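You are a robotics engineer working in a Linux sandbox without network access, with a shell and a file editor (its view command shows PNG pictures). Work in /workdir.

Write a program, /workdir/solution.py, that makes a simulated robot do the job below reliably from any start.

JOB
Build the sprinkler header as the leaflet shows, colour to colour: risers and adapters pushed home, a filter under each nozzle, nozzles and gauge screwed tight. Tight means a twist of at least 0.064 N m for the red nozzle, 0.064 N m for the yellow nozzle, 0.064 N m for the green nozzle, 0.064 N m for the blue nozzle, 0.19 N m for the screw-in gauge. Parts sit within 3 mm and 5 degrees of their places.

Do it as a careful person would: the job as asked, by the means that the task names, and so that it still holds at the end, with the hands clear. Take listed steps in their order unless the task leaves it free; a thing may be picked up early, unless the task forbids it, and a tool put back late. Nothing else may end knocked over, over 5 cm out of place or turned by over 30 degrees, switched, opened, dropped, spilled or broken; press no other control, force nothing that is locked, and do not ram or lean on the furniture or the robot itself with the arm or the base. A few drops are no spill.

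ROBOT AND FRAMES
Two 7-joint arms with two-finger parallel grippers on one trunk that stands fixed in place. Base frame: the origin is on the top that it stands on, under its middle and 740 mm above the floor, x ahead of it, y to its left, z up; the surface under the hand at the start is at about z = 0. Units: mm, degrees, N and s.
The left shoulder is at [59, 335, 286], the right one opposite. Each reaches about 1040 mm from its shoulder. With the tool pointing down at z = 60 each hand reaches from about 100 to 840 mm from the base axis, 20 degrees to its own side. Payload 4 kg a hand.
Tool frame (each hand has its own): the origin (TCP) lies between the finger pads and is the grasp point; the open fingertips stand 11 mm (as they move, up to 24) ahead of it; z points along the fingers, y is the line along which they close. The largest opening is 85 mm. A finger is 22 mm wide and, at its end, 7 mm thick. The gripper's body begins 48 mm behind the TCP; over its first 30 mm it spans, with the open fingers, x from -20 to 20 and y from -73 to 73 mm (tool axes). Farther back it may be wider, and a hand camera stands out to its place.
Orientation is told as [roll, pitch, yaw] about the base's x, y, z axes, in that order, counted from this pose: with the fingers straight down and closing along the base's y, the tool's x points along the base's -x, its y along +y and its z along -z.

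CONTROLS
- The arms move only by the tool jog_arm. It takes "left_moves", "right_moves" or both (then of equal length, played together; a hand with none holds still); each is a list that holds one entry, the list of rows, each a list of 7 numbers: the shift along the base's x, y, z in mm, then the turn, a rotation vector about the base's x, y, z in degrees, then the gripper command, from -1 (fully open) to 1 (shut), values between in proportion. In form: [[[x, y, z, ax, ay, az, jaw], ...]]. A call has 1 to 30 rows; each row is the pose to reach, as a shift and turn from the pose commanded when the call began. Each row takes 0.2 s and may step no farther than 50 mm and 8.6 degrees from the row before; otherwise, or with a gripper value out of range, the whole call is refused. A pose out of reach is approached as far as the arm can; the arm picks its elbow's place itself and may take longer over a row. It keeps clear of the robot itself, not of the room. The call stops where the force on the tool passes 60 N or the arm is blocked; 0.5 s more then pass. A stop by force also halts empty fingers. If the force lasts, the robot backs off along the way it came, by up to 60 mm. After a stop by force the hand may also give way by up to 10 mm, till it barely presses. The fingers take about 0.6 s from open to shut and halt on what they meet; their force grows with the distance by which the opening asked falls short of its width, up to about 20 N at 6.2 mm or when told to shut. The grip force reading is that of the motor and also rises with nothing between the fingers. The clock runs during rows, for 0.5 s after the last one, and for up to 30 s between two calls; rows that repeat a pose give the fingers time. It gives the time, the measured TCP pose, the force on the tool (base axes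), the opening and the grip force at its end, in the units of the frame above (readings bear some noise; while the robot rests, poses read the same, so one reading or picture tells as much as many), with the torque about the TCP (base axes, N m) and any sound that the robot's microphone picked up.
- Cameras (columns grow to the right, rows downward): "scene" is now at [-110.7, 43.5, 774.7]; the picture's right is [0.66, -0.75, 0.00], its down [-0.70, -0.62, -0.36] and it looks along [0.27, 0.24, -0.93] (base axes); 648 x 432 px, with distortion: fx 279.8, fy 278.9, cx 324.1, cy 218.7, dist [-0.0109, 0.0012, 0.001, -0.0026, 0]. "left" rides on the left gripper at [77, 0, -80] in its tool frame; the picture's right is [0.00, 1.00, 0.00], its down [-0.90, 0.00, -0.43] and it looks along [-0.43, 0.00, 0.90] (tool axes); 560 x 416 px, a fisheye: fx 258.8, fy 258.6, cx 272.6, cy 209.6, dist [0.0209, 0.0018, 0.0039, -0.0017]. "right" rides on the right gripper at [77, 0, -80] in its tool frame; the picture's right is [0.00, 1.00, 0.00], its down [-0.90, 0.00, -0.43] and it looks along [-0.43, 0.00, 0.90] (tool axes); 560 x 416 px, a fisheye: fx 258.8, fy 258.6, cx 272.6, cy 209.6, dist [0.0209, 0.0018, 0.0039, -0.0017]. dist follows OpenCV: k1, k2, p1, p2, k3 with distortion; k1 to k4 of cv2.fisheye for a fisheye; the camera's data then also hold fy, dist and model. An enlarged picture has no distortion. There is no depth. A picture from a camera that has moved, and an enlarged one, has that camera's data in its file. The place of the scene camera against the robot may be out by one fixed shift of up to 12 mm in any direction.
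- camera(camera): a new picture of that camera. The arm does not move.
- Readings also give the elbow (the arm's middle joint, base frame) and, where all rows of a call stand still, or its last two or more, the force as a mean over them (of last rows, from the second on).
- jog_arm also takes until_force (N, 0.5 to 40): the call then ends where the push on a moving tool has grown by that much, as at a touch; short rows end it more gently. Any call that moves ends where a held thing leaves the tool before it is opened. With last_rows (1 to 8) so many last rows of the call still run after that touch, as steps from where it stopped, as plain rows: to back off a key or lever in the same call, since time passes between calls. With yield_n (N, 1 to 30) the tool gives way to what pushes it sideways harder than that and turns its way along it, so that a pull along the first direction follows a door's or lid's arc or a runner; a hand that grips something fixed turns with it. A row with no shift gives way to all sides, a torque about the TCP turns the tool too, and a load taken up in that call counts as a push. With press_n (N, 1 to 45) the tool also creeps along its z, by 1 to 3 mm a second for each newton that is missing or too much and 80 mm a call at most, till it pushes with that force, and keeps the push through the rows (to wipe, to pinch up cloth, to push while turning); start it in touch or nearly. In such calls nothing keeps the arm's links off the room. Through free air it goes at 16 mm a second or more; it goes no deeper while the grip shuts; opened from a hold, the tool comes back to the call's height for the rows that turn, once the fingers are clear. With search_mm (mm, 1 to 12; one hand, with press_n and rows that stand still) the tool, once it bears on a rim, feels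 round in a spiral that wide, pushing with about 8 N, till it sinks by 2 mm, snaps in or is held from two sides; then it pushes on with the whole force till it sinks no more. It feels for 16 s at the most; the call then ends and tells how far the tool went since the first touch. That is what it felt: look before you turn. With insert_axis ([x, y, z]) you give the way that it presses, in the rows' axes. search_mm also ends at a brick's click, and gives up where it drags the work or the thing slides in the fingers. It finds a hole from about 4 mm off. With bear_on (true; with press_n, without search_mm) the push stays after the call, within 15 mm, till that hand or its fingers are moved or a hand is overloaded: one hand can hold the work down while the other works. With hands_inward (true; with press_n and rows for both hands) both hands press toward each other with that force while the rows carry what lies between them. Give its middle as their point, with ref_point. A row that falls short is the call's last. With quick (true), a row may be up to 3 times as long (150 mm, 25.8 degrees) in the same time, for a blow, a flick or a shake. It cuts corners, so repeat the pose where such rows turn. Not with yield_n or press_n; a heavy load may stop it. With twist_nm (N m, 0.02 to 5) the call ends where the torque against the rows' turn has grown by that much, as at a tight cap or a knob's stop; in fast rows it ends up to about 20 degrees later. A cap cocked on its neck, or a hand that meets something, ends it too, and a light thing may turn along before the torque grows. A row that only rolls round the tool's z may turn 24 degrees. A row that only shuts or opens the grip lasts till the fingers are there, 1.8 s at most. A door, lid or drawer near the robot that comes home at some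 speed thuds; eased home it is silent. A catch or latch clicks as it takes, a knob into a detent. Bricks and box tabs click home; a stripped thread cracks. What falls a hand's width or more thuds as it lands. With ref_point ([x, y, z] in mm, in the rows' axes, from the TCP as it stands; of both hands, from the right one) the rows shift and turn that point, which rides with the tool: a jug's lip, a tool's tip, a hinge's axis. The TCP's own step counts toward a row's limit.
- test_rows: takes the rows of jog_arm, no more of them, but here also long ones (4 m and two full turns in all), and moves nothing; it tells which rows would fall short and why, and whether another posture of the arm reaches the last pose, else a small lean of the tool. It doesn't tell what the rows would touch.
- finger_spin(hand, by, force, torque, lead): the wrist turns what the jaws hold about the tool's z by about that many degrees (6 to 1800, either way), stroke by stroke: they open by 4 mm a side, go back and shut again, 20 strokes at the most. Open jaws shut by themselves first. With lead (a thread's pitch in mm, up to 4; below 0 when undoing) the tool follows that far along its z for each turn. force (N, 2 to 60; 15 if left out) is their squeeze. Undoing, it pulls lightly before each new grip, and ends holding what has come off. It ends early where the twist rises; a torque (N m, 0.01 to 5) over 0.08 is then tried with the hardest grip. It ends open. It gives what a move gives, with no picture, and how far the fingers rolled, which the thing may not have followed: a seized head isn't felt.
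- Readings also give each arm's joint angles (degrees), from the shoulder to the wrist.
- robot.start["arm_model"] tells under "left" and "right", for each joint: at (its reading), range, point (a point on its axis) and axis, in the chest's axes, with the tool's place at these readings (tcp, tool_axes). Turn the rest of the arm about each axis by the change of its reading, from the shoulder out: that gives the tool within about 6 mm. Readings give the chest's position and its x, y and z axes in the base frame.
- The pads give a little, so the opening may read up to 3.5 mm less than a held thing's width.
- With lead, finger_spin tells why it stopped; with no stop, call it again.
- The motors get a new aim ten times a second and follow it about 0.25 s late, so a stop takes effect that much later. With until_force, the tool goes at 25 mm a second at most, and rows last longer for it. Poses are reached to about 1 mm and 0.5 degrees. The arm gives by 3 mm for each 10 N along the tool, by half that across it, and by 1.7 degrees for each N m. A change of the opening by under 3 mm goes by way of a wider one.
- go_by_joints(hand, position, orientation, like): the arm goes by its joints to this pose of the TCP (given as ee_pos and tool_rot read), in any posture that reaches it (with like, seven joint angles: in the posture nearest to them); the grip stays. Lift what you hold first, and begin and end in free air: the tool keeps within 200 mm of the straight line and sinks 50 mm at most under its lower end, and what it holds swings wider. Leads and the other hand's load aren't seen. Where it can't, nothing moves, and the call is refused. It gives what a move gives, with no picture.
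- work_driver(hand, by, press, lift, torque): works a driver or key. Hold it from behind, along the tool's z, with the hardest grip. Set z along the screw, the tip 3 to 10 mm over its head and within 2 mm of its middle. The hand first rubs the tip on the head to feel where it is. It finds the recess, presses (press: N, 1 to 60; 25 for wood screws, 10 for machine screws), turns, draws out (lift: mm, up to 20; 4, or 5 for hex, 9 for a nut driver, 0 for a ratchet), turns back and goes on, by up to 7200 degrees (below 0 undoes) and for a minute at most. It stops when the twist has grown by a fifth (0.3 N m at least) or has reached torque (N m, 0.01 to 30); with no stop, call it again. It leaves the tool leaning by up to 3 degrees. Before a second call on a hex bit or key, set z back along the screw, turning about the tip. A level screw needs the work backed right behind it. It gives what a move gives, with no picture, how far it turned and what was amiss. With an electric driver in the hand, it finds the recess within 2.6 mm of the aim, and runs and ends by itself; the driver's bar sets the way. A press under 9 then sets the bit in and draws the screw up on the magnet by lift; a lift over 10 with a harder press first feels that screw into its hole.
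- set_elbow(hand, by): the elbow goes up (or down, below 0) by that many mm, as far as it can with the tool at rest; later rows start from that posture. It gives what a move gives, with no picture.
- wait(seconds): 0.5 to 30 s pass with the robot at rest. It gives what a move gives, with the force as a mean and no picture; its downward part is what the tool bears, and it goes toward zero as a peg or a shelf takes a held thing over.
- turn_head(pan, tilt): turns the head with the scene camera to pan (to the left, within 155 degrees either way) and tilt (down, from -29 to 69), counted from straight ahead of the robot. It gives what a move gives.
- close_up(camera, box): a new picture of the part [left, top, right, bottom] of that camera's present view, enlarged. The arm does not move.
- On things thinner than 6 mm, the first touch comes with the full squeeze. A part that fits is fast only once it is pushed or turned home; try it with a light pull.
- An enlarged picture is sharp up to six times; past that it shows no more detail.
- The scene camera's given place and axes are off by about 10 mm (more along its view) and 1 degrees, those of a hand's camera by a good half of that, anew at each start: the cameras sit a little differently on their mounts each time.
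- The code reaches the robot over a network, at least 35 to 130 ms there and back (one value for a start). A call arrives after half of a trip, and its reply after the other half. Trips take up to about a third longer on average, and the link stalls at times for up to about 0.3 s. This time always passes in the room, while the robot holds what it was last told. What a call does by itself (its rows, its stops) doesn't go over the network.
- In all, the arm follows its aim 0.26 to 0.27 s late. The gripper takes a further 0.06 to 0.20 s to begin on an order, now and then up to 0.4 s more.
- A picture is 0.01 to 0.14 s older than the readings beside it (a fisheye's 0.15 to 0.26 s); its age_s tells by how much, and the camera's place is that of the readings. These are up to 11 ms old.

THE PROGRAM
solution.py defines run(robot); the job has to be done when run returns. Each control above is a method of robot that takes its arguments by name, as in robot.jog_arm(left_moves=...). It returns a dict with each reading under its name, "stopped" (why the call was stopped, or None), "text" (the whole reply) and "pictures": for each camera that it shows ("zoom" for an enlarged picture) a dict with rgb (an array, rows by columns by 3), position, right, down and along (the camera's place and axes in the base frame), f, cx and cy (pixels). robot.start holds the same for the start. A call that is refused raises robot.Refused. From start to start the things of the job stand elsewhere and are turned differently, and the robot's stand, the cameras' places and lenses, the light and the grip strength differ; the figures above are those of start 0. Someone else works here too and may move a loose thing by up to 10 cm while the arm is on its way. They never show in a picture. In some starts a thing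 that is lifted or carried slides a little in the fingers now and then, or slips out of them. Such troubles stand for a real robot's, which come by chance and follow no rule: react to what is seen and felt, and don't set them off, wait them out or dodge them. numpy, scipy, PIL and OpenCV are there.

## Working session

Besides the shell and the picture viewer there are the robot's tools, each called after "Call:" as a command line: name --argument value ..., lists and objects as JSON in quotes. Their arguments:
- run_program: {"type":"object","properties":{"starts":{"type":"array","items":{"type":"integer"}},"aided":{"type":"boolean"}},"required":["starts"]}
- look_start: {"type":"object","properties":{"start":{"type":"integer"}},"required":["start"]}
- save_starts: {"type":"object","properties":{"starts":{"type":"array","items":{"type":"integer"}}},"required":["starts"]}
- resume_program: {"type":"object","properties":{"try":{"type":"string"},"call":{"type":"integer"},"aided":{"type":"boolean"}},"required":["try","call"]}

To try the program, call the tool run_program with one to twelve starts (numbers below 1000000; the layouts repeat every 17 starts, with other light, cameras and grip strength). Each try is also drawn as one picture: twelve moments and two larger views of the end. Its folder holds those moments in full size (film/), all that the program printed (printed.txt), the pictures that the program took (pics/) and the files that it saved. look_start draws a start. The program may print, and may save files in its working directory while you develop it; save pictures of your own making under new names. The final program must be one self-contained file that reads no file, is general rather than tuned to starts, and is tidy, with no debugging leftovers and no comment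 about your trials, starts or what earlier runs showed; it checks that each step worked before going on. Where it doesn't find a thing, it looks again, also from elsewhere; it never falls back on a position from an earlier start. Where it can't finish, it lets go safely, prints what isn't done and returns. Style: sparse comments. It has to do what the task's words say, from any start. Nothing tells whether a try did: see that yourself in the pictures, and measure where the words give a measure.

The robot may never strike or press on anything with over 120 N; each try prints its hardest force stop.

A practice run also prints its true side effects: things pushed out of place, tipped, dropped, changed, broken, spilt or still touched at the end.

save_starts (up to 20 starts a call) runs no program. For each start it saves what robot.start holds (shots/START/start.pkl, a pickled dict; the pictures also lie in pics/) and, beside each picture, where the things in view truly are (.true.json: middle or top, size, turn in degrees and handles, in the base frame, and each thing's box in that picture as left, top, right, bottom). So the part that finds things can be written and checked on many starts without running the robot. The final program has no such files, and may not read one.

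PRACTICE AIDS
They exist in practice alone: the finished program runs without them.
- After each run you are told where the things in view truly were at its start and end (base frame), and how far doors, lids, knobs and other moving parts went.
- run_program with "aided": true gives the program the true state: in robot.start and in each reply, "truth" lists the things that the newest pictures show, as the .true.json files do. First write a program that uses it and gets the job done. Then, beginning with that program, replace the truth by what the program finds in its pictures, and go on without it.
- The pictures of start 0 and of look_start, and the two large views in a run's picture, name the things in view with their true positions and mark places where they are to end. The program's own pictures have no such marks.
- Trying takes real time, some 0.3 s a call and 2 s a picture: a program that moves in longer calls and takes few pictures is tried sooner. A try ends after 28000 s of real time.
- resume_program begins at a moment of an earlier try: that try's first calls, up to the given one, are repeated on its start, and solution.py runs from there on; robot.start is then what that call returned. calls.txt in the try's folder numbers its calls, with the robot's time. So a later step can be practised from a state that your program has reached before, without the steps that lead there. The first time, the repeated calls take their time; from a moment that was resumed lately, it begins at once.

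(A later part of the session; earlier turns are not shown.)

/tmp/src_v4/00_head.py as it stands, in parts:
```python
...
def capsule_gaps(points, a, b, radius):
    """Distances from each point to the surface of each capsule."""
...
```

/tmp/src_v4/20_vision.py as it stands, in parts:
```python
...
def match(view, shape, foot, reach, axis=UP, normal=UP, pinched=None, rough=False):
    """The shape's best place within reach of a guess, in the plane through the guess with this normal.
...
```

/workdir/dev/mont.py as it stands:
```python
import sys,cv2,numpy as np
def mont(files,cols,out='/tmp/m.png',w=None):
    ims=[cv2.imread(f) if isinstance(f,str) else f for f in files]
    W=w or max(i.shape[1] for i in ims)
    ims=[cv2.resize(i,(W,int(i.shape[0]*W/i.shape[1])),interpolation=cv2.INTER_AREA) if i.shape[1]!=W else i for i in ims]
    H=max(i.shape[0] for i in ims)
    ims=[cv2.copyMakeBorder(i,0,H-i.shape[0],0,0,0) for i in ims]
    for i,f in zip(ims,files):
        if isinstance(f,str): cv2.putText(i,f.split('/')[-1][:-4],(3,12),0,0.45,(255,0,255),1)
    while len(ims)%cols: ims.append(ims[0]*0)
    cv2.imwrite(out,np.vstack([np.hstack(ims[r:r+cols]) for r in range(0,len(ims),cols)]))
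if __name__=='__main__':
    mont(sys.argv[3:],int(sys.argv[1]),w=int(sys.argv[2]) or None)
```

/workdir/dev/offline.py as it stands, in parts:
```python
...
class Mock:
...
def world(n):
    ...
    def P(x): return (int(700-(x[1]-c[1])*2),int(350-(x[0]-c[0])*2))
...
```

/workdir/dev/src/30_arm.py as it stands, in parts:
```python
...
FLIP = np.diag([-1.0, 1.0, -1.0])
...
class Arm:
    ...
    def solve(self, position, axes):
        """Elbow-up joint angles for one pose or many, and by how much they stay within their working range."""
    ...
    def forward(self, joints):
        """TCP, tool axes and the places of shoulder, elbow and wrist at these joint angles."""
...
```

```bash
cd /workdir; cat dev/data.py | head -30; cat > /tmp/ref.py <<'E'
exec(open('/workdir/dev/offline.py').read())
import re,glob
def vec(s): return np.array([float(x) for x in s.split()])
rows=[]
for f in sorted(glob.glob('/workdir/runs/02[58]_start*/log.txt')):
    n=int(f.split('start')[1].split('/')[0])%17
    j=world(n); arms={a.side[0]:a for a in j.rig.arms}; last={}; side='l'; L=open(f).read().split('\n')
    for i,l in enumerate(L):
        m=re.match(r'\s+(\d+) t\d+ ([lr]) (\w+) .*-> \[(.*?)\] \[(.*?)\] F.* q (\[.*?\])?',l)
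        r=re.match(r'\s+(\d+) go_by_joints REFUSED .* \[(.*?)\] \[(.*?)\] \[(.*?)\]',l)
        if m:
            s=m[2]; a=arms[s]; p=vec(m[4]); A=Rotation.from_euler('xyz',vec(m[5]),degrees=True).as_matrix()@FLIP
            q=vec(m[6][1:-1]) if m[6] else a.solve(p,A)[0]
            ok=1; call=m[1]
            if m[3]!='go_b' or s not in last: last[s]=q; side=s; continue
        elif r:
            q=vec(r[4]); p=vec(r[2]); s=min(arms,key=lambda s:np.linalg.norm(arms[s].forward(q)[0]-p)); a=arms[s]; ok=0; call=r[1]
        else: continue
        q0=last[s]; P=np.array([a.forward(q0+t*(q-q0))[0] for t in np.linspace(0,1,21)])
        dev=capsule_gaps(P,P[:1],P[-1:],0).max(); sink=min(P[0,2],P[-1,2])-P[:,2].min()
        rows.append((ok,f.split('/')[-2],call,s,round(dev),round(sink),q0.round(),q.round()))
        if ok: last[s]=q
np.set_printoptions(suppress=True,linewidth=200)
for r in rows:
    if not r[0]: print(*r[1:])
ok=[r for r in rows if r[0]]; print(len(ok))
print('dev',np.percentile([r[4] for r in ok],[50,90,99,100]),'sink',np.percentile([r[5] for r in ok],[50,90,99,100]))
for r in sorted(ok,key=lambda r:-r[5])[:8]: print('ok',*r[1:])
for r in sorted(ok,key=lambda r:-r[4])[:8]: print('ok',*r[1:])
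E
OMP_NUM_THREADS=1 python3 /tmp/ref.py
```

```text
import pickle,sys,glob; sys.path.insert(0,'/workdir'); sys.path.insert(0,'/workdir/dev')
import os
_ns={}; exec(''.join(open(f).read() for f in sorted(glob.glob('/workdir/dev/src/*.py'))),globals())
np.set_printoptions(precision=2,suppress=True,linewidth=200)
from mont import mont
M=pickle.load(open('/workdir/dev/manifolds.pkl','rb')); LAY=pickle.load(open('/workdir/dev/layouts.pkl','rb'))
SETS={14:'016',16:'016',0:'017',2:'017',3:'017',4:'017',7:'017',10:'017',15:'017'}
def views(s,fixes=None):
    k,log=pickle.load(open(f'/workdir/runs/{SETS[s]}_start{s}/data.pkl','rb')); out={}
    for tag,side,p,A,pic in log:
        if p is None: out[side,tag]=View(pic); continue
        if tag[-1]=='z':
            w=out[side,tag[:-1]]; v=View(pic,w.fix,w)
        else: v=View({**pic,'position':p+A@[77,0,-80]},fixes[s,side][0] if fixes else np.zeros(6))
        out[side,tag]=v
    return out
import json
def load(f,fix=np.zeros(6)):
    p=json.load(open(f[:-4]+'.json')); p['rgb']=cv2.imread(f)[:,:,::-1].copy(); return View(p,fix)
def draw(im,v,sh,foot,axis=UP,col=(255,0,255),k=1):
    fr=frame_along(axis); P=np.vstack([sh.contours((v.eye-foot)@fr)[0]]+[circle_points(*c)[0] for c in sh.circles])
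    for q in ((v.project(foot+P@fr.T)+.5)*k-.5).round().astype(int):
        if 0<=q[0]<im.shape[1] and 0<=q[1]<im.shape[0]: cv2.circle(im,tuple(q.tolist()),1 if im.shape[0]>500 else 0,col,-1)
025_start22 814 r 16 10 [ 52.  50.   0.  37. -16. 104. -54.] [76. 42.  0. 52. 19. 92. 73.]
025_start22 815 r 15 10 [ 52.  50.   0.  37. -16. 104. -54.] [76. 33.  0. 69. 20. 74. 99.]
025_start22 816 r 12 9 [ 52.  50.   0.  37. -16. 104. -54.] [ 74.  27.   0.  79.  17.  62. 125.]
028_start0 306 l 51 8 [-32.  15.   0. 130.  -0.  50.  -1.] [-74.  61.   0.  86. -52.  92. 153.]
028_start0 308 l 48 5 [-32.  15.   0. 130.  -0.  50.  -1.] [-71.  64.   0.  76. -47. 100. 150.]
028_start0 309 l 57 0 [-32.  15.   0. 130.  -0.  50.  -1.] [-77.  60.   0.  96. -59.  84. 159.]
028_start0 311 l 7 0 [-32.  10.   0. 126.  -0.  60.  -1.] [ -42.   63.    0.   67.   38.  113. -150.]
028_start10 263 l 7 2 [-58.  31.   0. 117.  32.  54.  34.] [ -45.   54.    0.   94.   38.   84. -158.]
028_start10 264 l 15 0 [-58.  31.   0. 117.  32.  54.  34.] [ -38.   58.    0.   83.   32.   92. -157.]
028_start10 265 l 6 0 [-58.  31.   0. 117.  32.  54.  34.] [ -45.   54.    0.   94.   38.   84. -158.]
028_start10 266 l 15 0 [-58.  31.   0. 117.  32.  54.  34.] [ -38.   58.    0.   83.   32.   92. -157.]
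028_start10 803 l 72 0 [ 95.  -5.  -0. 128.  -7.  76. -17.] [ 125.   46.    0.   65.   46.   78. -109.]
028_start10 804 l 74 0 [ 95.  -5.  -0. 128.  -7.  76. -17.] [ 123.   61.    0.   34.   43.   99. -106.]
028_start10 806 l 99 16 [ 95.  -6.  -0. 125.  -7.  80. -18.] [ 122.   24.    0.  104.   60.   46. -104.]
028_start12 191 r 239 0 [ -36.    1.    0.   88.   -0.   90. -104.] [ 81.  42.   0.  66.  10.  69. -80.]
028_start12 209 r 7 2 [ 85.  34.   0.  38.  17.  97. 124.] [ 69.  48.   0.  18. -22. 114. -93.]
028_start12 210 r 5 0 [ 85.  34.   0.  38.  17.  97. 124.] [  71.   32.    0.   68.  -18.   71. -116.]
028_start16 621 l 69 57 [ -68.   19.    0.  113.  -15.   37. -131.] [ -54.   67.    0.   62.   54.  106. -139.]
028_start16 622 l 41 4 [ -68.   19.    0.  113.  -15.   37. -131.] [-112.   73.    0.   58.  -53.  106.  142.]
028_start16 623 l 44 10 [ -68.   19.    0.  113.  -15.   37. -131.] [-118.   64.    0.   84.  -63.   89.  151.]
028_start2 681 l 78 26 [-59.  27.   0. 109. -17.  52. -50.] [-112.   56.    0.  139.  -87.   73. -165.]
028_start2 683 l 158 48 [-59.  27.   0. 108. -16.  53. -51.] [ -6.  54.   0. 137.  84.  73. 169.]
028_start2 704 l 10 0 [-33.  21.   0. 122.  50.  63.  41.] [ -50.   16.    0.   70.    0.   94. -120.]
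028_start2 705 l 4 0 [-33.  21.   0. 122.  50.  63.  41.] [ -39.   42.    0.  109.   42.   64. -152.]
028_start2 706 l 4 0 [-33.  21.   0. 122.  50.  63.  41.] [ -36.   39.    0.  116.   49.   58. -154.]
028_start2 919 l 56 17 [ 80.  32.   0.  84. -14.  70. 121.] [122.  39.   0.  97.  47.  68.  46.]
028_start2 921 l 56 17 [ 80.  32.   0.  84. -14.  70. 121.] [ 123.   39.    0.   97.   47.   68. -134.]
028_start2 941 r 65 16 [135.  28.   0. 120.  19.  75.  15.] [ 71.  51.   0.  65. -22.  97. 148.]
028_start2 942 r 65 5 [135.  28.   0. 120.  19.  75.  15.] [ 76.  56.   0.  57. -17. 104. 156.]
028_start2 944 r 102 43 [135.  24.   0. 118.  19.  80.  16.] [ 65.  32.   0.  98. -48.  60. 119.]
028_start2 945 r 85 9 [135.  24.   0. 118.  19.  80.  16.] [ 68.  50.   0.  72. -34.  84. 133.]
028_start2 946 r 126 49 [135.  24.   0. 118.  19.  80.  16.] [ 66.  24.   0. 113. -60.  44. 114.]
028_start5 1035 r 15 9 [ 52.  51.   0.  37. -16. 105. -54.] [76. 42.  0. 52. 19. 92. 74.]
028_start5 1036 r 14 10 [ 52.  51.   0.  37. -16. 105. -54.] [76. 33.  0. 68. 20. 75. 99.]
028_start5 1037 r 12 8 [ 52.  51.   0.  37. -16. 105. -54.] [ 74.  27.   0.  78.  17.  62. 125.]
1677
dev [ 20.  167.4 280.2 463. ] sink [ 0.    1.   22.24 76.  ]
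ok 028_start15 655 r 84 76 [ 67.  39.   0.  80.  30.  41. 121.] [ 61.  58.  -4.  59. -30. 108. 143.]
ok 028_start5 307 l 90 69 [-84.  50.   0.  62. -40.  91. 124.] [-37.  31.   1. 100.  51.  59.  62.]
ok 028_start15 715 r 78 68 [73. 45.  0. 72. 34. 58. 90.] [ 61.  60.  -4.  59. -30. 107. 144.]
ok 028_start2 439 l 99 58 [-34.  18.   0. 113.   0.  49. 123.] [-24.  61.   0. 133.  71.  83. 167.]
ok 028_start16 407 l 86 56 [-59.  38.   0.  78.   0.  64.  61.] [-100.   70.   -2.   73.  -64.  104.  146.]
ok 028_start2 451 l 137 52 [-24.  61.   0. 132.  70.  82. 168.] [-83.  16.   2. 116.  -1.  48. 119.]
ok 028_start5 762 l 72 48 [-50.  57.   0.  51.  23.  92.  47.] [-93.  58.  -2.  66. -46.  89. 132.]
ok 028_start16 417 l 76 45 [-98.  68.   0.  73. -65. 105. 144.] [-68.  34.   0.  81.  -4.  65.  94.]
ok 028_start16 1504 l 463 4 [ 76.  22.   0.  75. -16.  93. -60.] [-95.  25.  -1.  67.   0.  88.  94.]
ok 028_start16 1351 l 451 3 [ 78.  24.   0.  71. -15.  98. -48.] [-90.  23.   2.  69.  -1.  87.  92.]
ok 028_start16 1347 l 428 2 [-79.  33.   0.  54.   0.  93.  49.] [ 77.  24.  -1.  71. -14.  98. -49.]
ok 028_start16 1500 l 415 3 [-78.  29.   0.  60.   0.  91.  93.] [ 74.  22.  -2.  75. -17.  93. -60.]
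ok 028_start16 1343 l 383 0 [  82.  -14.   -0.  121.  -10.   70. -109.] [-79.  33.   1.  63.   0.  84.  50.]
ok 028_start16 1481 l 353 0 [ 72.  15.   0.  82.  -0.  83. -87.] [-92.  10.   3.  88.  -1.  82.  65.]
ok 028_start16 1322 l 349 0 [-92.   5.   0.  93.   0.  81.  47.] [ 69.  22.  -1.  71.   0.  87. -85.]
ok 028_start16 334 l 326 0 [-102.   14.    1.  110.    0.   55.  -32.] [ 96.  -6.   1. 136.  -7.  59. -31.]
```

```bash
cd /workdir; grep -n "left the tool" runs/02[358]_start*/log.txt | grep -v "^.*! " | cut -c1-200
```

```text
runs/023_start0/log.txt:497:  315 t1118 r go_b   -> [139.5  85.5 112.1] [   0.  -12. -152.] F [ 1.2 -0.4 -0.7] gap 0.0 q [ 74  35   1  99 -10  56 -38] stopped (right hand): the held thing left the too
runs/028_start0/log.txt:545:  336 t604 l go_b   -> [358.  555.6 179.3] [  0.   0. 129.] F [-0.5  0.3 -0.1] gap 0.0 q [-38  18   0 111   0  51  89] stopped (left hand): the held thing left the tool; th
runs/028_start10/log.txt:325:  217 t434 l go_b   -> [222.4 587.2 178.9] [ -0. -24. -12.] F [0.5 0.  0. ] gap 0.0 q [-82  11   0 128 -32  48 -63] stopped (left hand): the held thing left the tool; the 
runs/028_start10/log.txt:370:  241 t505 l jog_ [ 0.  0. 80.  0.  0.  0.  1.]  -> [ 92.7 641.1 131.1] [  0. -30. -20.] F [-0.4 -0.1 -0.4] gap 0.1 q  stopped in row 3 (left hand): the held thing left th
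runs/028_start10/log.txt:560:  341 t700 l go_b   -> [302.  310.1 154.7] [ 0. 15. 41.] F [-0.7 -0.4 -0.5] gap 0.1 q [-13  15  -8 125  -8  53 150] stopped (left hand): the held thing left the tool; the 
runs/028_start12/log.txt:443:  287 t680 r jog_ [ 0.  0. 40.  0.  0.  0.  1.]  -> [333.9 331.5  79.6] [  0.   0. -36.] F [-0.4  0.9  2.6] gap 0.3 q  stopped in row 2 (right hand): the held thing left t
runs/028_start16/log.txt:249:  164 t298 r jog_ [ -0.   -0.2 -61.   -0.    0.    0.    1. ]  -> [100.3 199.4  34.7] [  0.   0. 165.] F [ 0.5  1.  -0.4] gap 0.0 q  stopped in row 9 (right hand): the hel
runs/028_start2/log.txt:369:  234 t513 l go_b   -> [257.4 568.7 358.4] [  0.  -5. -67.] F [-1.6  0.7  0.1] gap 0.0 q [-60   1  -6  96  -4  85 -58] stopped (left hand): the held thing left the tool; th
runs/028_start2/log.txt:1145:  684 t1423 l go_b   -> [245.3 590.5 105.1] [ -0.   9. -40.] F [ 0.1 -0.1  1.1] gap 0.0 q [ -40   22    9  127   10   33 -101] stopped (left hand): the held thing left the
```

```bash
cd /workdir; sed -n 330,520p runs/028_start10/log.txt | grep -v "camera\|close_up" | cut -c1-210 | head -150
```

```text
> recover cpu154 rss484
  218 t435 l jog_ [0.  0.  0.  0.  0.  0.  0.7]  -> [222.2 587.3 178.9] [ -0. -24. -12.] F [ 0.3  0.6 -0.2] gap 13.8 q   
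> step gauge None 0 cpu154 rss484
> prepare gauge 0 cpu154 rss484
> search gauge cpu154 rss484
  219 t438 l go_b   -> [243.1 598.  204.4] [  0.  -0. -60.] F [0.3 0.5 0.1] gap 13.8 q [-55  10   2 117   0  54 -63]  
< suspects [[100.7 642.4  11.8] [ 97.3 639.7  11.8] [ 68.2 385.7  28.2]]
   match identify M([ 99.5 642.   40. ] ax[0.0, 0.0, -1.0] e0.43 p0.81 r0.00 s0.69)
   match identify M([ 96.7 640.3  40. ] ax[0.0, 0.0, -1.0] e0.59 p0.73 r0.00 s0.86)
   match identify M([ 33.5 353.2   5.3] ax[0.62, 0.53, 0.59] e0.27 p0.82 r0.09 s0.44)
  224 t465 l go_b   -> [ 85.5 645.1 192.5] [  0.  -0. -15.] F [-0.3  0.2 -0.7] gap 13.8 q [-83  10   3 120  -1  51 -78]  
   match propped M([ 99.1 640.6  42.1] ax[-0.2, -0.03, -0.98] e0.46 p0.78 r0.00 s0.72)
   match identify M([ 97.8 639.7  40. ] ax[0.0, 0.0, -1.0] e0.44 p0.83 r0.00 s0.73)
   put gauge [ 97.8 639.7  40. ] [0.0, 0.0, -1.0] 
> pick Plan(110 left gauge lean150 sp14 f[-8.2  0.  -8.1] at[ 95.  640.7  28.9] to[160.1 689.8  21.6] ax[-1.0, 0.0, 0.0]) cpu197 rss519
  227 t484 l jog_ [ 0.   0.   0.   0.   0.   0.  -0.3]  -> [ 86.  644.7 192.3] [  0.  -0. -15.] F [ 0.  -0.5  0.4] gap 57.8 q   
  228 t488 l go_b   -> [ 94.6 641.2  91.7] [ -0. -30. -20.] F [ 0.7  0.7 -0.5] gap 57.8 q [-106   34    1  118  -31   52  -28]  
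> locate left gauge cpu197 rss519
   match refine M([ 96.1 640.5  40. ] ax[0.0, 0.0, -1.0] e0.58 p0.64 r0.00 s0.75)
  231 t491 l jog_ [-1.4  0.4  0.2  0.1  0.1 -0.  -0.3]  -> [ 93.3 640.7  91.8] [ -0. -30. -20.] F [0.4 0.6 0.1] gap 57.8 q   
  232 t492 l jog_ [-0.1  0.9  0.1  0.   0.   0.  -0.3]  -> [ 93.  642.1  91.7] [ -0. -30. -20.] F [-0.3 -0.4  0.7] gap 57.8 q   
  233 t493 l jog_ [ 0.2 -0.5  0.2  0.   0.   0.  -0.3]  -> [ 93.  642.   91.8] [ -0. -30. -20.] F [-0.1 -0.7 -0.1] gap 57.3 q   
  234 t494 l jog_ [ 0.2 -0.4  0.1  0.   0.   0.  -0.3]  -> [ 93.9 641.5  91.8] [ -0. -30. -20.] F [ 0.8 -0.1 -0.7] gap 57.3 q   
  235 t497 l jog_ [  0.    0.  -60.    0.    0.    0.   -0.3] {'until_force': 8} -> [ 94.2 640.7  32.6] [ -0. -30. -20.] F [ 0.3 -0.6  0.5] gap 57.3 q   
  236 t498 l jog_ [-1.   0.9 -3.7  0.   0.   0.  -0.3]  -> [ 93.6 642.2  29.6] [ -0. -30. -20.] F [ 0.1 -0.3 -0.2] gap 57.5 q   
  237 t499 l jog_ [-0.4 -0.6 -0.7  0.   0.   0.  -0.3]  -> [ 93.  641.2  28.7] [ -0. -30. -20.] F [0.  0.4 0.7] gap 57.4 q   
  238 t501 l jog_ [0. 0. 0. 0. 0. 0. 1.]  -> [ 92.9 641.4  28.8] [ -0. -30. -20.] F [ 0.1 -0.7 -0.7] gap 42.6 q   
   seen Hold([-8.4  0.  -8.1] lean150.0) -> [M([ 93.9 641.9  38.5] ax[-0.0, -0.0, -1.0] e0.33 p0.68 r0.00 s0.45) Hold([-5.5  0.8 -8.1] lean150.0)]
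  240 t503 l jog_ [ 0.  0. 25.  0.  0.  0.  1.]  -> [ 93.2 641.   53.2] [  0. -30. -20.] F [ 0.4 -0.5 -0.1] gap 42.6 q   
> set_down left [[160.1 689.8  21.6] [-1.  0.  0.]] cpu199 rss519
> hover left [[160.1 689.8  21.6] [-1.  0.  0.]] 0.00 None cpu199 rss519
  241 t505 l jog_ [ 0.  0. 80.  0.  0.  0.  1.]  -> [ 92.7 641.1 131.1] [  0. -30. -20.] F [-0.4 -0.1 -0.4] gap 0.1 q  stopped in row 3 (left hand): the held thing left the tool; the commanded pose is now the m
! hover: the left arm stopped on its way (stopped in row 3 (left hand): the held thing left the tool; the commanded pose is now the measured one)
! set_down: the left arm stopped on its way (stopped in row 3 (left hand): the held thing left the tool; the commanded pose is now the measured one)
! prepare: the left arm stopped on its way (stopped in row 3 (left hand): the held thing left the tool; the commanded pose is now the measured one)
! step: the left arm stopped on its way (stopped in row 3 (left hand): the held thing left the tool; the commanded pose is now the measured one)
> recover cpu199 rss519
  242 t506 l jog_ [0.  0.  0.  0.  0.  0.  0.7]  -> [ 92.7 641.1 131.1] [  0. -30. -20.] F [ 0.6 -0.5 -0.3] gap 14.2 q   
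> step gauge None 0 cpu199 rss519
> prepare gauge 0 cpu199 rss519
> search gauge cpu199 rss519
  243 t507 l jog_ [ 0.   0.  60.   0.   0.   0.   0.7]  -> [ 94.4 640.2 190.1] [  0. -30. -20.] F [-0.5  0.   0.5] gap 14.2 q   
  244 t510 l go_b   -> [ 95.2 660.1 204.5] [ -0.  -0. -90.] F [ 0.4 -0.7  0.3] gap 14.2 q [-85  11  -1 115   0  54  -6]  
< suspects [[105.2 654.4  11.8]]
   match identify M([104.4 653.2  40. ] ax[0.0, 0.0, -1.0] e0.48 p0.83 r0.00 s0.79)
  247 t523 l go_b   -> [143.  641.3 187.9] [  0. -10. 165.] F [-0.4 -0.4  0.6] gap 14.2 q [-66  12   0 118  13  52  73]  
   match propped M([104.3 655.1  39.3] ax[0.03, -0.12, -0.99] e0.53 p0.83 r0.00 s0.88)
   match identify M([104.5 654.9  40. ] ax[0.0, 0.0, -1.0] e0.62 p0.67 r0.00 s0.84)
   put gauge [104.5 654.9  40. ] [0.0, 0.0, -1.0] 
> pick Plan(113 left gauge lean150 sp14 f[-8.2  0.  -8.1] at[107.6 654.9  28.9] to[160.1 689.8  21.6] ax[-1.0, 0.0, 0.0]) cpu227 rss519
  250 t544 l jog_ [ 0.   0.   0.   0.   0.   0.  -0.3]  -> [143.  641.3 187.9] [  0. -10. 165.] F [-0.6  0.3  0.3] gap 57.5 q   
  251 t547 l go_b   -> [107.9 654.8  91.8] [  -0.  -30. -180.] F [ 0.  -0.6 -0.3] gap 57.5 q [-57  34   1 118  33  50  32]  
> locate left gauge cpu227 rss519
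   match refine M([104.9 654.7  40. ] ax[0.0, 0.0, -1.0] e0.58 p0.60 r0.00 s0.70)
  254 t549 l jog_ [ 0.  -0.1  0.1 -0.1  0.  -0.1 -0.3]  -> [107.8 654.8  92. ] [  -0.  -30. -180.] F [-0.3 -0.7 -0.4] gap 57.5 q   
  255 t553 l jog_ [  0.    0.  -60.    0.    0.    0.   -0.3] {'until_force': 8} -> [108.  655.1  31.8] [  -0.  -30. -180.] F [-0.1  0.3 -1.2] gap 57.5 q   
  256 t554 l jog_ [-0.1 -0.4 -2.9  0.   0.   0.  -0.3]  -> [108.4 653.6  28.8] [  -0.  -30. -180.] F [ 0.2 -0.4 -0.4] gap 57.5 q   
  257 t555 l jog_ [-0.5  1.1  0.1  0.   0.   0.  -0.3]  -> [106.8 654.5  28.9] [  -0.  -30. -180.] F [ 0.3  0.4 -0.2] gap 57.5 q   
  258 t556 l jog_ [ 1.1  0.2 -0.   0.   0.   0.  -0.3]  -> [107.9 654.8  28.9] [  -0.  -30. -180.] F [-0.3  0.1 -0.8] gap 57.5 q   
  259 t557 l jog_ [0. 0. 0. 0. 0. 0. 1.]  -> [108.  654.8  28.9] [  -0.  -30. -180.] F [-0.3  0.1  0.8] gap 42.7 q   
   seen Hold([-8.3  0.  -8.1] lean150.0) -> [M([104.8 654.5  40. ] ax[-0.0, 0.0, -1.0] e0.54 p0.45 r0.00 s0.49) Hold([-8.3  0.3 -8.1] lean150.0)]
  261 t559 l jog_ [ 0.  0. 25.  0.  0.  0.  1.]  -> [108.1 654.7  53.8] [  -0.  -30. -180.] F [ 0.  -0.4 -0.5] gap 42.7 q   
> set_down left [[160.1 689.8  21.6] [-1.  0.  0.]] cpu228 rss519
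> hover left [[160.1 689.8  21.6] [-1.  0.  0.]] 0.00 None cpu228 rss519
  262 t560 l jog_ [ 0.  0. 60.  0.  0.  0.  1.]  -> [107.9 654.2 114.3] [  0. -30. 180.] F [ 0.4 -0.6  0.1] gap 42.7 q   
  263 go_by_joints REFUSED it found no way there; nothing moved [149.  689.5 113.9] [-0. 60. -0.] [ -45.2   53.8    0.    94.1   38.1   84.4 -157.7]
! travel the left arm cannot go there (it found no way there; nothing moved) [149.  689.5  69.8] [ -45.2   59.     0.    93.3   38.5   80.9 -160.5]
! hover: no room to put the gauge down
! set_down: no room to put the gauge down
! prepare: no room to put the gauge down
! step: no room to put the gauge down
> recover cpu229 rss519
> step gauge None 0 cpu229 rss519
> set_down left [[240.1 669.8  21.6] [-1.  0.  0.]] cpu229 rss519
> hover left [[240.1 669.8  21.6] [-1.  0.  0.]] 0.00 None cpu229 rss519
  264 go_by_joints REFUSED it found no way there; nothing moved [229.  669.5 109.8] [-0. 60. -0.] [ -37.8   57.9    0.    83.3   32.1   92.2 -157.4]
! travel the left arm cannot go there (it found no way there; nothing moved) [229.  669.5  69.8] [ -37.8   62.3    0.    82.6   32.1   89.1 -159.3]
! hover: no room to put the gauge down
! set_down: no room to put the gauge down
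! step: no room to put the gauge down
> recover cpu230 rss519
#### FAILED ('gauge', None, 0)
> set_down left [[160.1 689.8  21.6] [-1.  0.  0.]] cpu230 rss519
> hover left [[160.1 689.8  21.6] [-1.  0.  0.]] 0.00 None cpu230 rss519
  265 go_by_joints REFUSED it found no way there; nothing moved [149.  689.5 109.8] [-0. 60. -0.] [ -45.2   54.2    0.    94.    38.2   84.  -158. ]
! travel the left arm cannot go there (it found no way there; nothing moved) [149.  689.5  69.8] [ -45.2   59.     0.    93.3   38.5   80.9 -160.5]
! hover: no room to put the gauge down
! set_down: no room to put the gauge down
> recover cpu231 rss519
> set_down left [[240.1 669.8  21.6] [-1.  0.  0.]] cpu231 rss519
> hover left [[240.1 669.8  21.6] [-1.  0.  0.]] 0.00 None cpu231 rss519
  266 go_by_joints REFUSED it found no way there; nothing moved [229.  669.5 109.8] [-0. 60. -0.] [ -37.8   57.9    0.    83.3   32.1   92.2 -157.4]
! travel the left arm cannot go there (it found no way there; nothing moved) [229.  669.5  69.8] [ -37.8   62.3    0.    82.6   32.1   89.1 -159.3]
! hover: no room to put the gauge down
! set_down: no room to put the gauge down
> recover cpu232 rss519
> recover cpu232 rss519
> abandon cpu232 rss519
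  267 t569 l jog_ [   0.     0.  -113.9    0.     0.     0.     1. ] {'until_force': 4} -> [108.7 654.5  28.7] [  0. -30. 180.] F [ 0.3 -1.1  0. ] gap 42.7 q  stopped in row 19 (left hand): the force on the too
  268 t570 l jog_ [ 0.   0.   0.   0.   0.   0.  -0.3]  -> [108.7 654.5  28.7] [  0. -30. 180.] F [0.5 0.2 0.2] gap 57.5 q   
  269 t572 l jog_ [ 0.   0.  45.   0.   0.   0.  -0.3]  -> [107.1 654.6  73.3] [  0. -30. 180.] F [ 0.   0.1 -0.4] gap 57.5 q   
> step riser red 1 cpu232 rss519
> prepare red riser 1 cpu232 rss519
< prepare Plan(67 left red riser lean-10 sp14 f[ 8.   0.  62.1] at[199.7 463.4  72.6] to[250.3 199.8  47.5] ax[0.0, 0.0, 1.0])
> pick Plan(67 left red riser lean-10 sp14 f[ 8.   0.  62.1] at[199.7 463.4  72.6] to[250.3 199.8  47.5] ax[0.0, 0.0, 1.0]) cpu233 rss519
  270 t573 l jog_ [0. 0. 0. 0. 0. 0. 0.]  -> [107.1 654.6  73.1] [  0. -30. 180.] F [-0.5 -0.9  0.1] gap 41.7 q   
  271 t576 l jog_ [  0.   0. 100.   0.   0.   0.   0.]  -> [110.  654.7 171.5] [  0. -30. 180.] F [-0.5  0.  -0.9] gap 41.7 q   
  272 t578 l go_b   -> [193.3 459.1 173.6] [   0.  -10. -150.] F [ 0.2  0.  -1. ] gap 41.7 q [-46   3  -5 133   3  53   9]  
  273 t580 l jog_ [  0.3   0.5 -37.4  -0.    0.1   0.1   0. ]  -> [192.1 460.7 136.6] [   0.  -10. -150.] F [0.6 0.2 0. ] gap 41.7 q   
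> locate left red riser cpu233 rss519
   match refine M([197.6 463.8  10. ] ax[0.0, 0.0, 1.0] e0.56 p0.47 r0.84 s0.66)
  277 t585 l go_b   -> [199.9 463.1 119.7] [  -0.  -10. -170.] F [ 0.4 -0.4  1.2] gap 41.7 q [-36  12   1 139   7  39  21]  
  278 t586 l jog_ [ 0.5  1.2  0.4 -0.1  0.1 -0.2  0. ]  -> [200.  464.2 120.1] [   0.  -10. -170.] F [ 0.7  0.1 -0.1] gap 41.7 q   
  279 t589 l jog_ [  0.    0.  -44.5   0.    0.    0.    0. ] {'until_force': 8} -> [199.7 464.5  76.3] [   0.  -10. -170.] F [ 0.2  0.5 -0.4] gap 41.7 q   
  280 t590 l jog_ [ 0.7 -0.2 -3.7  0.   0.   0.   0. ]  -> [200.6 463.9  73.6] [  -0.  -10. -170.] F [ 0.2 -1.4  4.3] gap 42.1 q   
  281 t591 l jog_ [-0.2  0.4 -1.   0.   0.   0.   0. ]  -> [201.2 464.5  73. ] [  -1.  -10. -170.] F [ 0.7 -1.6  7.6] gap 42.1 q   
  282 t592 l jog_ [-0.8 -0.2 -0.4  0.   0.   0.   0. ]  -> [200.3 464.1  73.5] [  -1.  -10. -170.] F [-0.7 -1.4  6.5] gap 42.1 q   
  283 t594 l jog_ [0. 0. 0. 0. 0. 0. 1.]  -> [200.  465.3  73. ] [  -0.  -10. -170.] F [0.1 0.6 8. ] gap 27.1 q   
   seen Hold([ 8.4  0.  62.5] lean-10.0) -> [M([200.4 466.7   9.4] ax[0.0, -0.0, 1.0] e0.04 p0.07 r0.02 s0.01) Hold([11.7 -1.1 62.5] lean-10.0)]
  285 t595 l jog_ [ 0.  0. 25.  0.  0.  0.  1.]  -> [200.2 466.   96.2] [   0.  -10. -170.] F [-0.6 -0.5  0.4] gap 27.1 q   
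> fit left 1 cpu237 rss519
> hover left [[250.3 199.8  47.5] [0. 0. 1.]] 17.50 1 cpu237 rss519
  286 t597 l jog_ [ 0.  0. 60.  0.  0.  0.  1.]  -> [198.4 464.9 158.7] [   0.  -10. -170.] F [ 0.6  0.  -1.5] gap 27.1 q   
  287 t600 l go_b   -> [252.4 200.4 172.9] [   0.  -10. -165.] F [ 0.3 -0.2  0. ] gap 27.1 q [ 21   7  -4 129  -8  52 -35]  
> check_hold left cpu237 rss519
< follow [M([249.8 199.6 109.9] ax[0.0, 0.0, 1.0] e0.45 p0.99 r0.83 s1.27) Hold([ 8.4 -0.1 62.5] lean-10.0)]
< check_hold True
< hover [[252.9 200.5 110.5] R]
   match M([249.9 199.7   0. ] ax[0.0, 0.0, 1.0] e0.75 p1.00 r0.60 s1.50)
> lower left [252.4 200.3 110.5] R 17.50 15.00 cpu241 rss519
  290 t606 l jog_ [  0.   -0.1 -39.9   0.1  -0.1  -0.1   1. ]  -> [254.1 201.5 133.1] [   0.  -10. -165.] F [-0.4 -0.5 -0.3] gap 26.9 q   
  291 t607 l jog_ [-1.6 -1.1 -0.1  0.   0.   0.   1. ]  -> [252.6 200.8 133.2] [   0.  -10. -165.] F [ 0.2  0.9 -0.1] gap 26.9 q   
  292 t608 l jog_ [  0.    0.  -28.5   0.    0.    0.    1. ] {'until_force': 4} -> [252.  198.9 129.2] [   0.  -10. -165.] F [ 0.1 -0.4 -0.2] gap 26.9 q  stopped in row 4 (left hand): the force on the tool cha
  293 t613 l jog_ [0. 0. 0. 0. 0. 0. 1.] {'press_n': 10, 'search_mm': 4, 'insert_axis': [0, 0, -1]} -> [252.9 200.4 116.9] [  -0.   -9. -165.] F [ 1.  -0.1 -0.1] gap 26.9 q  stopped in row 2 (left hand): it san
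  294 t615 l jog_ [  0.    0.  -15.4   0.    0.    0.    1. ] {'until_force': 22} -> [253.4 200.7 111.9] [  -0.   -9. -165.] F [-0.4  0.1  0.7] gap 26.9 q  stopped in row 8 (left hand): the force on the tool ch
  295 t617 l jog_ [0. 0. 0. 0. 0. 0. 1.]  -> [253.4 200.6 111.9] [  -0.   -9. -165.] F [ 0.5  0.5 -0.5] gap 26.9 q   
  296 t618 l jog_ [0. 0. 0. 0. 0. 0. 0.]  -> [253.8 201.5 111.9] [  -0.   -9. -165.] F [ 0.4 -0.2 -0.7] gap 41.9 q   
  297 t620 l jog_ [ 0.  0. 45.  0.  0.  0.  0.]  -> [252.4 201.5 157.5] [  -0.   -9. -165.] F [ 0.6 -0.5 -0.4] gap 41.9 q   
> seen_on red riser 1 cpu241 rss519
   match M([250.3 199.8  47.5] ax[0.0, 0.0, 1.0] e0.56 p0.99 r0.85 s1.39)
< seen_on M([250.3 199.8  47.5] ax[0.0, 0.0, 1.0] e0.56 p0.99 r0.85 s1.39)
> step riser yellow 2 cpu241 rss519
> prepare yellow riser 2 cpu241 rss519
< prepare Plan(16 left yellow riser lean0 sp14 f[ 0.  0. 79.] at[254.2 527.1  89. ] to[250.1 129.8  47.5] ax[0.0, 0.0, 1.0])
> pick Plan(16 left yellow riser lean0 sp14 f[ 0.  0. 79.] at[254.2 527.1  89. ] to[250.1 129.8  47.5] ax[0.0, 0.0, 1.0]) cpu241 rss519
  299 t621 l jog_ [0. 0. 0. 0. 0. 0. 0.]  -> [252.4 201.5 157.4] [  -0.   -9. -165.] F [ 1.   0.3 -0.1] gap 41.9 q   
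  300 t622 l jog_ [ 0.   0.  19.6  0.   0.   0.   0. ]  -> [254.1 201.4 176.8] [  -0.   -9. -165.] F [-0.4  0.2  0.3] gap 41.9 q   
  301 t626 l go_b   -> [253.7 527.2 176.5] [  0.   0. -45.] F [-0.6  0.1  0.4] gap 41.9 q [-42   7   4 127   0  46 -88]  
  302 t627 l jog_ [  0.5  -0.1 -40.   -0.1   0.1   0.    0. ]  -> [255.6 526.3 136. ] [ -0.   0. -45.] F [-0.2 -0.4 -0.1] gap 41.9 q   
> locate left yellow riser cpu241 rss519
```

```bash
cd /workdir; for f in runs/02[1-8]_start*/log.txt; do awk -v f=$f '/^> pick/{p=$0; n++} /^ +[0-9]+ t.*left the tool/{print f, "pick#" n, $1, $2, substr(p,8,120)}' $f; done; echo; for f in runs/02[1-8]_start*/log.txt; do echo -n "$(echo $f | cut -d/ -f2):$(grep -c '^> pick' $f) "; done; echo; grep -h "^> pick" runs/028*/log.txt runs/023*/log.txt | awk '{print $5,$6,$7}' | sed -E 's/^(red|yellow|green|blue) //; s/ sp.*//' | sort | uniq -c | awk '{printf "%s %s %s; ", $1,$2,$3}'
```

```text
runs/021_start2/log.txt pick#5 192 t483 Plan(61 left green riser lean-20 f[28.7  0.  95.3] at[190.2 412.3 109.3] to[249.7  10.1  47.5]) cpu66
runs/022_start12/log.txt pick#13 431 t1524 Plan(36 left green adapter lean0 sp14 f[ 0.  0. 43.] at[277.3 510.5  43. ] to[250.  210.2 133.5]) cpu362
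runs/022_start13/log.txt pick#6 228 t877 Plan(14 left blue riser lean0 sp14 f[  0.   0. 115.] at[313.4 369.6 125. ] to[249.2 -60.1  47.5]) cpu182
runs/022_start16/log.txt pick#4 172 t499 Plan(43 right blue nozzle lean0 sp14 f[ 0.   0.  31.3] at[208.7 291.4  31.3] to[139.8 160.1   0. ]) cpu266
runs/022_start2/log.txt pick#16 527 t1140 Plan(34 right yellow nozzle lean0 sp14 f[ 0.   0.  31.3] at[181.9 181.2  31.3] to[249.7  80.1 154.5]) cpu212
runs/023_start0/log.txt pick#8 315 t1118 Plan(51 right red riser lean90E sp14 f[ -0.  -32.5  16. ] at[129.2  90.6  28.8] to[154.1  97.7  11.9] ax[0.5, -0.87, 0.0
runs/028_start0/log.txt pick#9 336 t604 Plan(15 left green riser lean0 sp14 f[ 0.  0. 97.] at[210.  709.6  97. ] to[300.2 159.6  47.5] ax[0.0, 0.0, 1.0]) cpu191
runs/028_start10/log.txt pick#5 217 t434 Plan(111 left gauge lean45 sp14 f[-20.3   0.   29.3] at[205.5 668.9  28. ] to[240.1 669.8   0. ] ax[0.0, 0.0, 1.0]) cpu1
runs/028_start10/log.txt pick#6 241 t505 Plan(110 left gauge lean150 sp14 f[-8.2  0.  -8.1] at[ 95.  640.7  28.9] to[160.1 689.8  21.6] ax[-1.0, 0.0, 0.0]) cpu19
runs/028_start10/log.txt pick#10 341 t700 Plan(115 left yellow riser lean-73 sp14 f[19.   0.  23.3] at[302.4 309.7  28.7] to[400.8 593.9  11.1] ax[-0.5, 0.87, 0.0
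runs/028_start12/log.txt pick#10 287 t680 Plan(163 right gauge lean54 sp14 f[-27.4   0.   23.9] at[332.7 330.2  29.3] to[ 20.1 200.    0. ] ax[0.0, 0.0, 1.0]) cpu
runs/028_start16/log.txt pick#4 164 t298 Plan(46 right blue nozzle lean0 sp14 f[ 0.   0.  31.3] at[208.  291.2  31.3] to[100.1 200.    0. ] ax[0.0, 0.0, 1.0]) cp
runs/028_start2/log.txt pick#5 234 t513 Plan(110 left gauge lean45 sp14 f[-20.3   0.   29.3] at[163.5 655.3  28. ] to[199.8 680.1   0. ] ax[0.0, 0.0, 1.0]) cpu2
runs/028_start2/log.txt pick#20 684 t1423 Plan(133 left green adapter lean75 sp14 f[-29.8   0.   24. ] at[314.  611.   28.8] to[259.8 660.1   0. ] ax[0.0, 0.0, 1.

021_start2:5 021_start3:28 021_start5:0 021_start8:1 022_start0:18 022_start1:17 022_start10:2 022_start11:18 022_start12:14 022_start13:6 022_start14:19 022_start16:20 022_start2:16 022_start5:1 022_start8:16 022_start9:21 023_start0:25 023_start13:20 023_start14:2 023_start16:7 023_start2:7 023_start4:28 023_start5:12 023_start8:29 025_start18:18 025_start19:20 025_start20:20 025_start21:24 025_start22:20 025_start23:19 025_start24:18 025_start25:17 028_start0:42 028_start10:20 028_start12:11 028_start15:38 028_start16:26 028_start2:32 028_start4:15 028_start5:36 
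7 adapter lean-10; 12 adapter lean-20; 10 adapter lean-30; 5 adapter lean-4; 2 adapter lean-45; 1 adapter lean-90; 1 adapter lean-90E; 28 adapter lean0; 4 adapter lean10; 1 adapter lean20; 1 adapter lean4; 3 adapter lean45; 1 adapter lean60; 3 adapter lean75; 2 adapter lean90E; 2 filter lean-10; 2 filter lean-101; 1 filter lean-116; 2 filter lean-20; 1 filter lean-4; 3 filter lean-41; 1 filter lean-86; 5 filter lean-90E; 39 filter lean0; 2 filter lean10; 2 filter lean101; 1 filter lean20; 1 filter lean4; 2 filter lean41; 9 filter lean56; 1 filter lean71; 1 gauge lean-105; 1 gauge lean-120; 2 gauge lean-30; 3 gauge lean-4; 21 gauge lean0; 1 gauge lean10; 7 gauge lean150; 1 gauge lean41; 3 gauge lean45; 1 gauge lean54; 1 gauge lean59; 1 gauge lean60; 1 gauge lean75; 3 nozzle lean-10; 8 nozzle lean-20; 4 nozzle lean-30; 1 nozzle lean-4; 2 nozzle lean-45; 2 nozzle lean-90; 1 nozzle lean-90E; 27 nozzle lean0; 2 nozzle lean10; 1 nozzle lean20; 1 nozzle lean90; 1 nozzle lean90E; 9 riser lean-10; 2 riser lean-103; 1 riser lean-118; 1 riser lean-20; 1 riser lean-22; 3 riser lean-30; 3 riser lean-4; 1 riser lean-43; 4 riser lean-58; 3 riser lean-73; 1 riser lean-88; 49 riser lean0; 2 riser lean10; 1 riser lean4; 2 riser lean43; 2 riser lean58; 7 riser lean73; 4 riser lean88; 2 riser lean90E; 
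```

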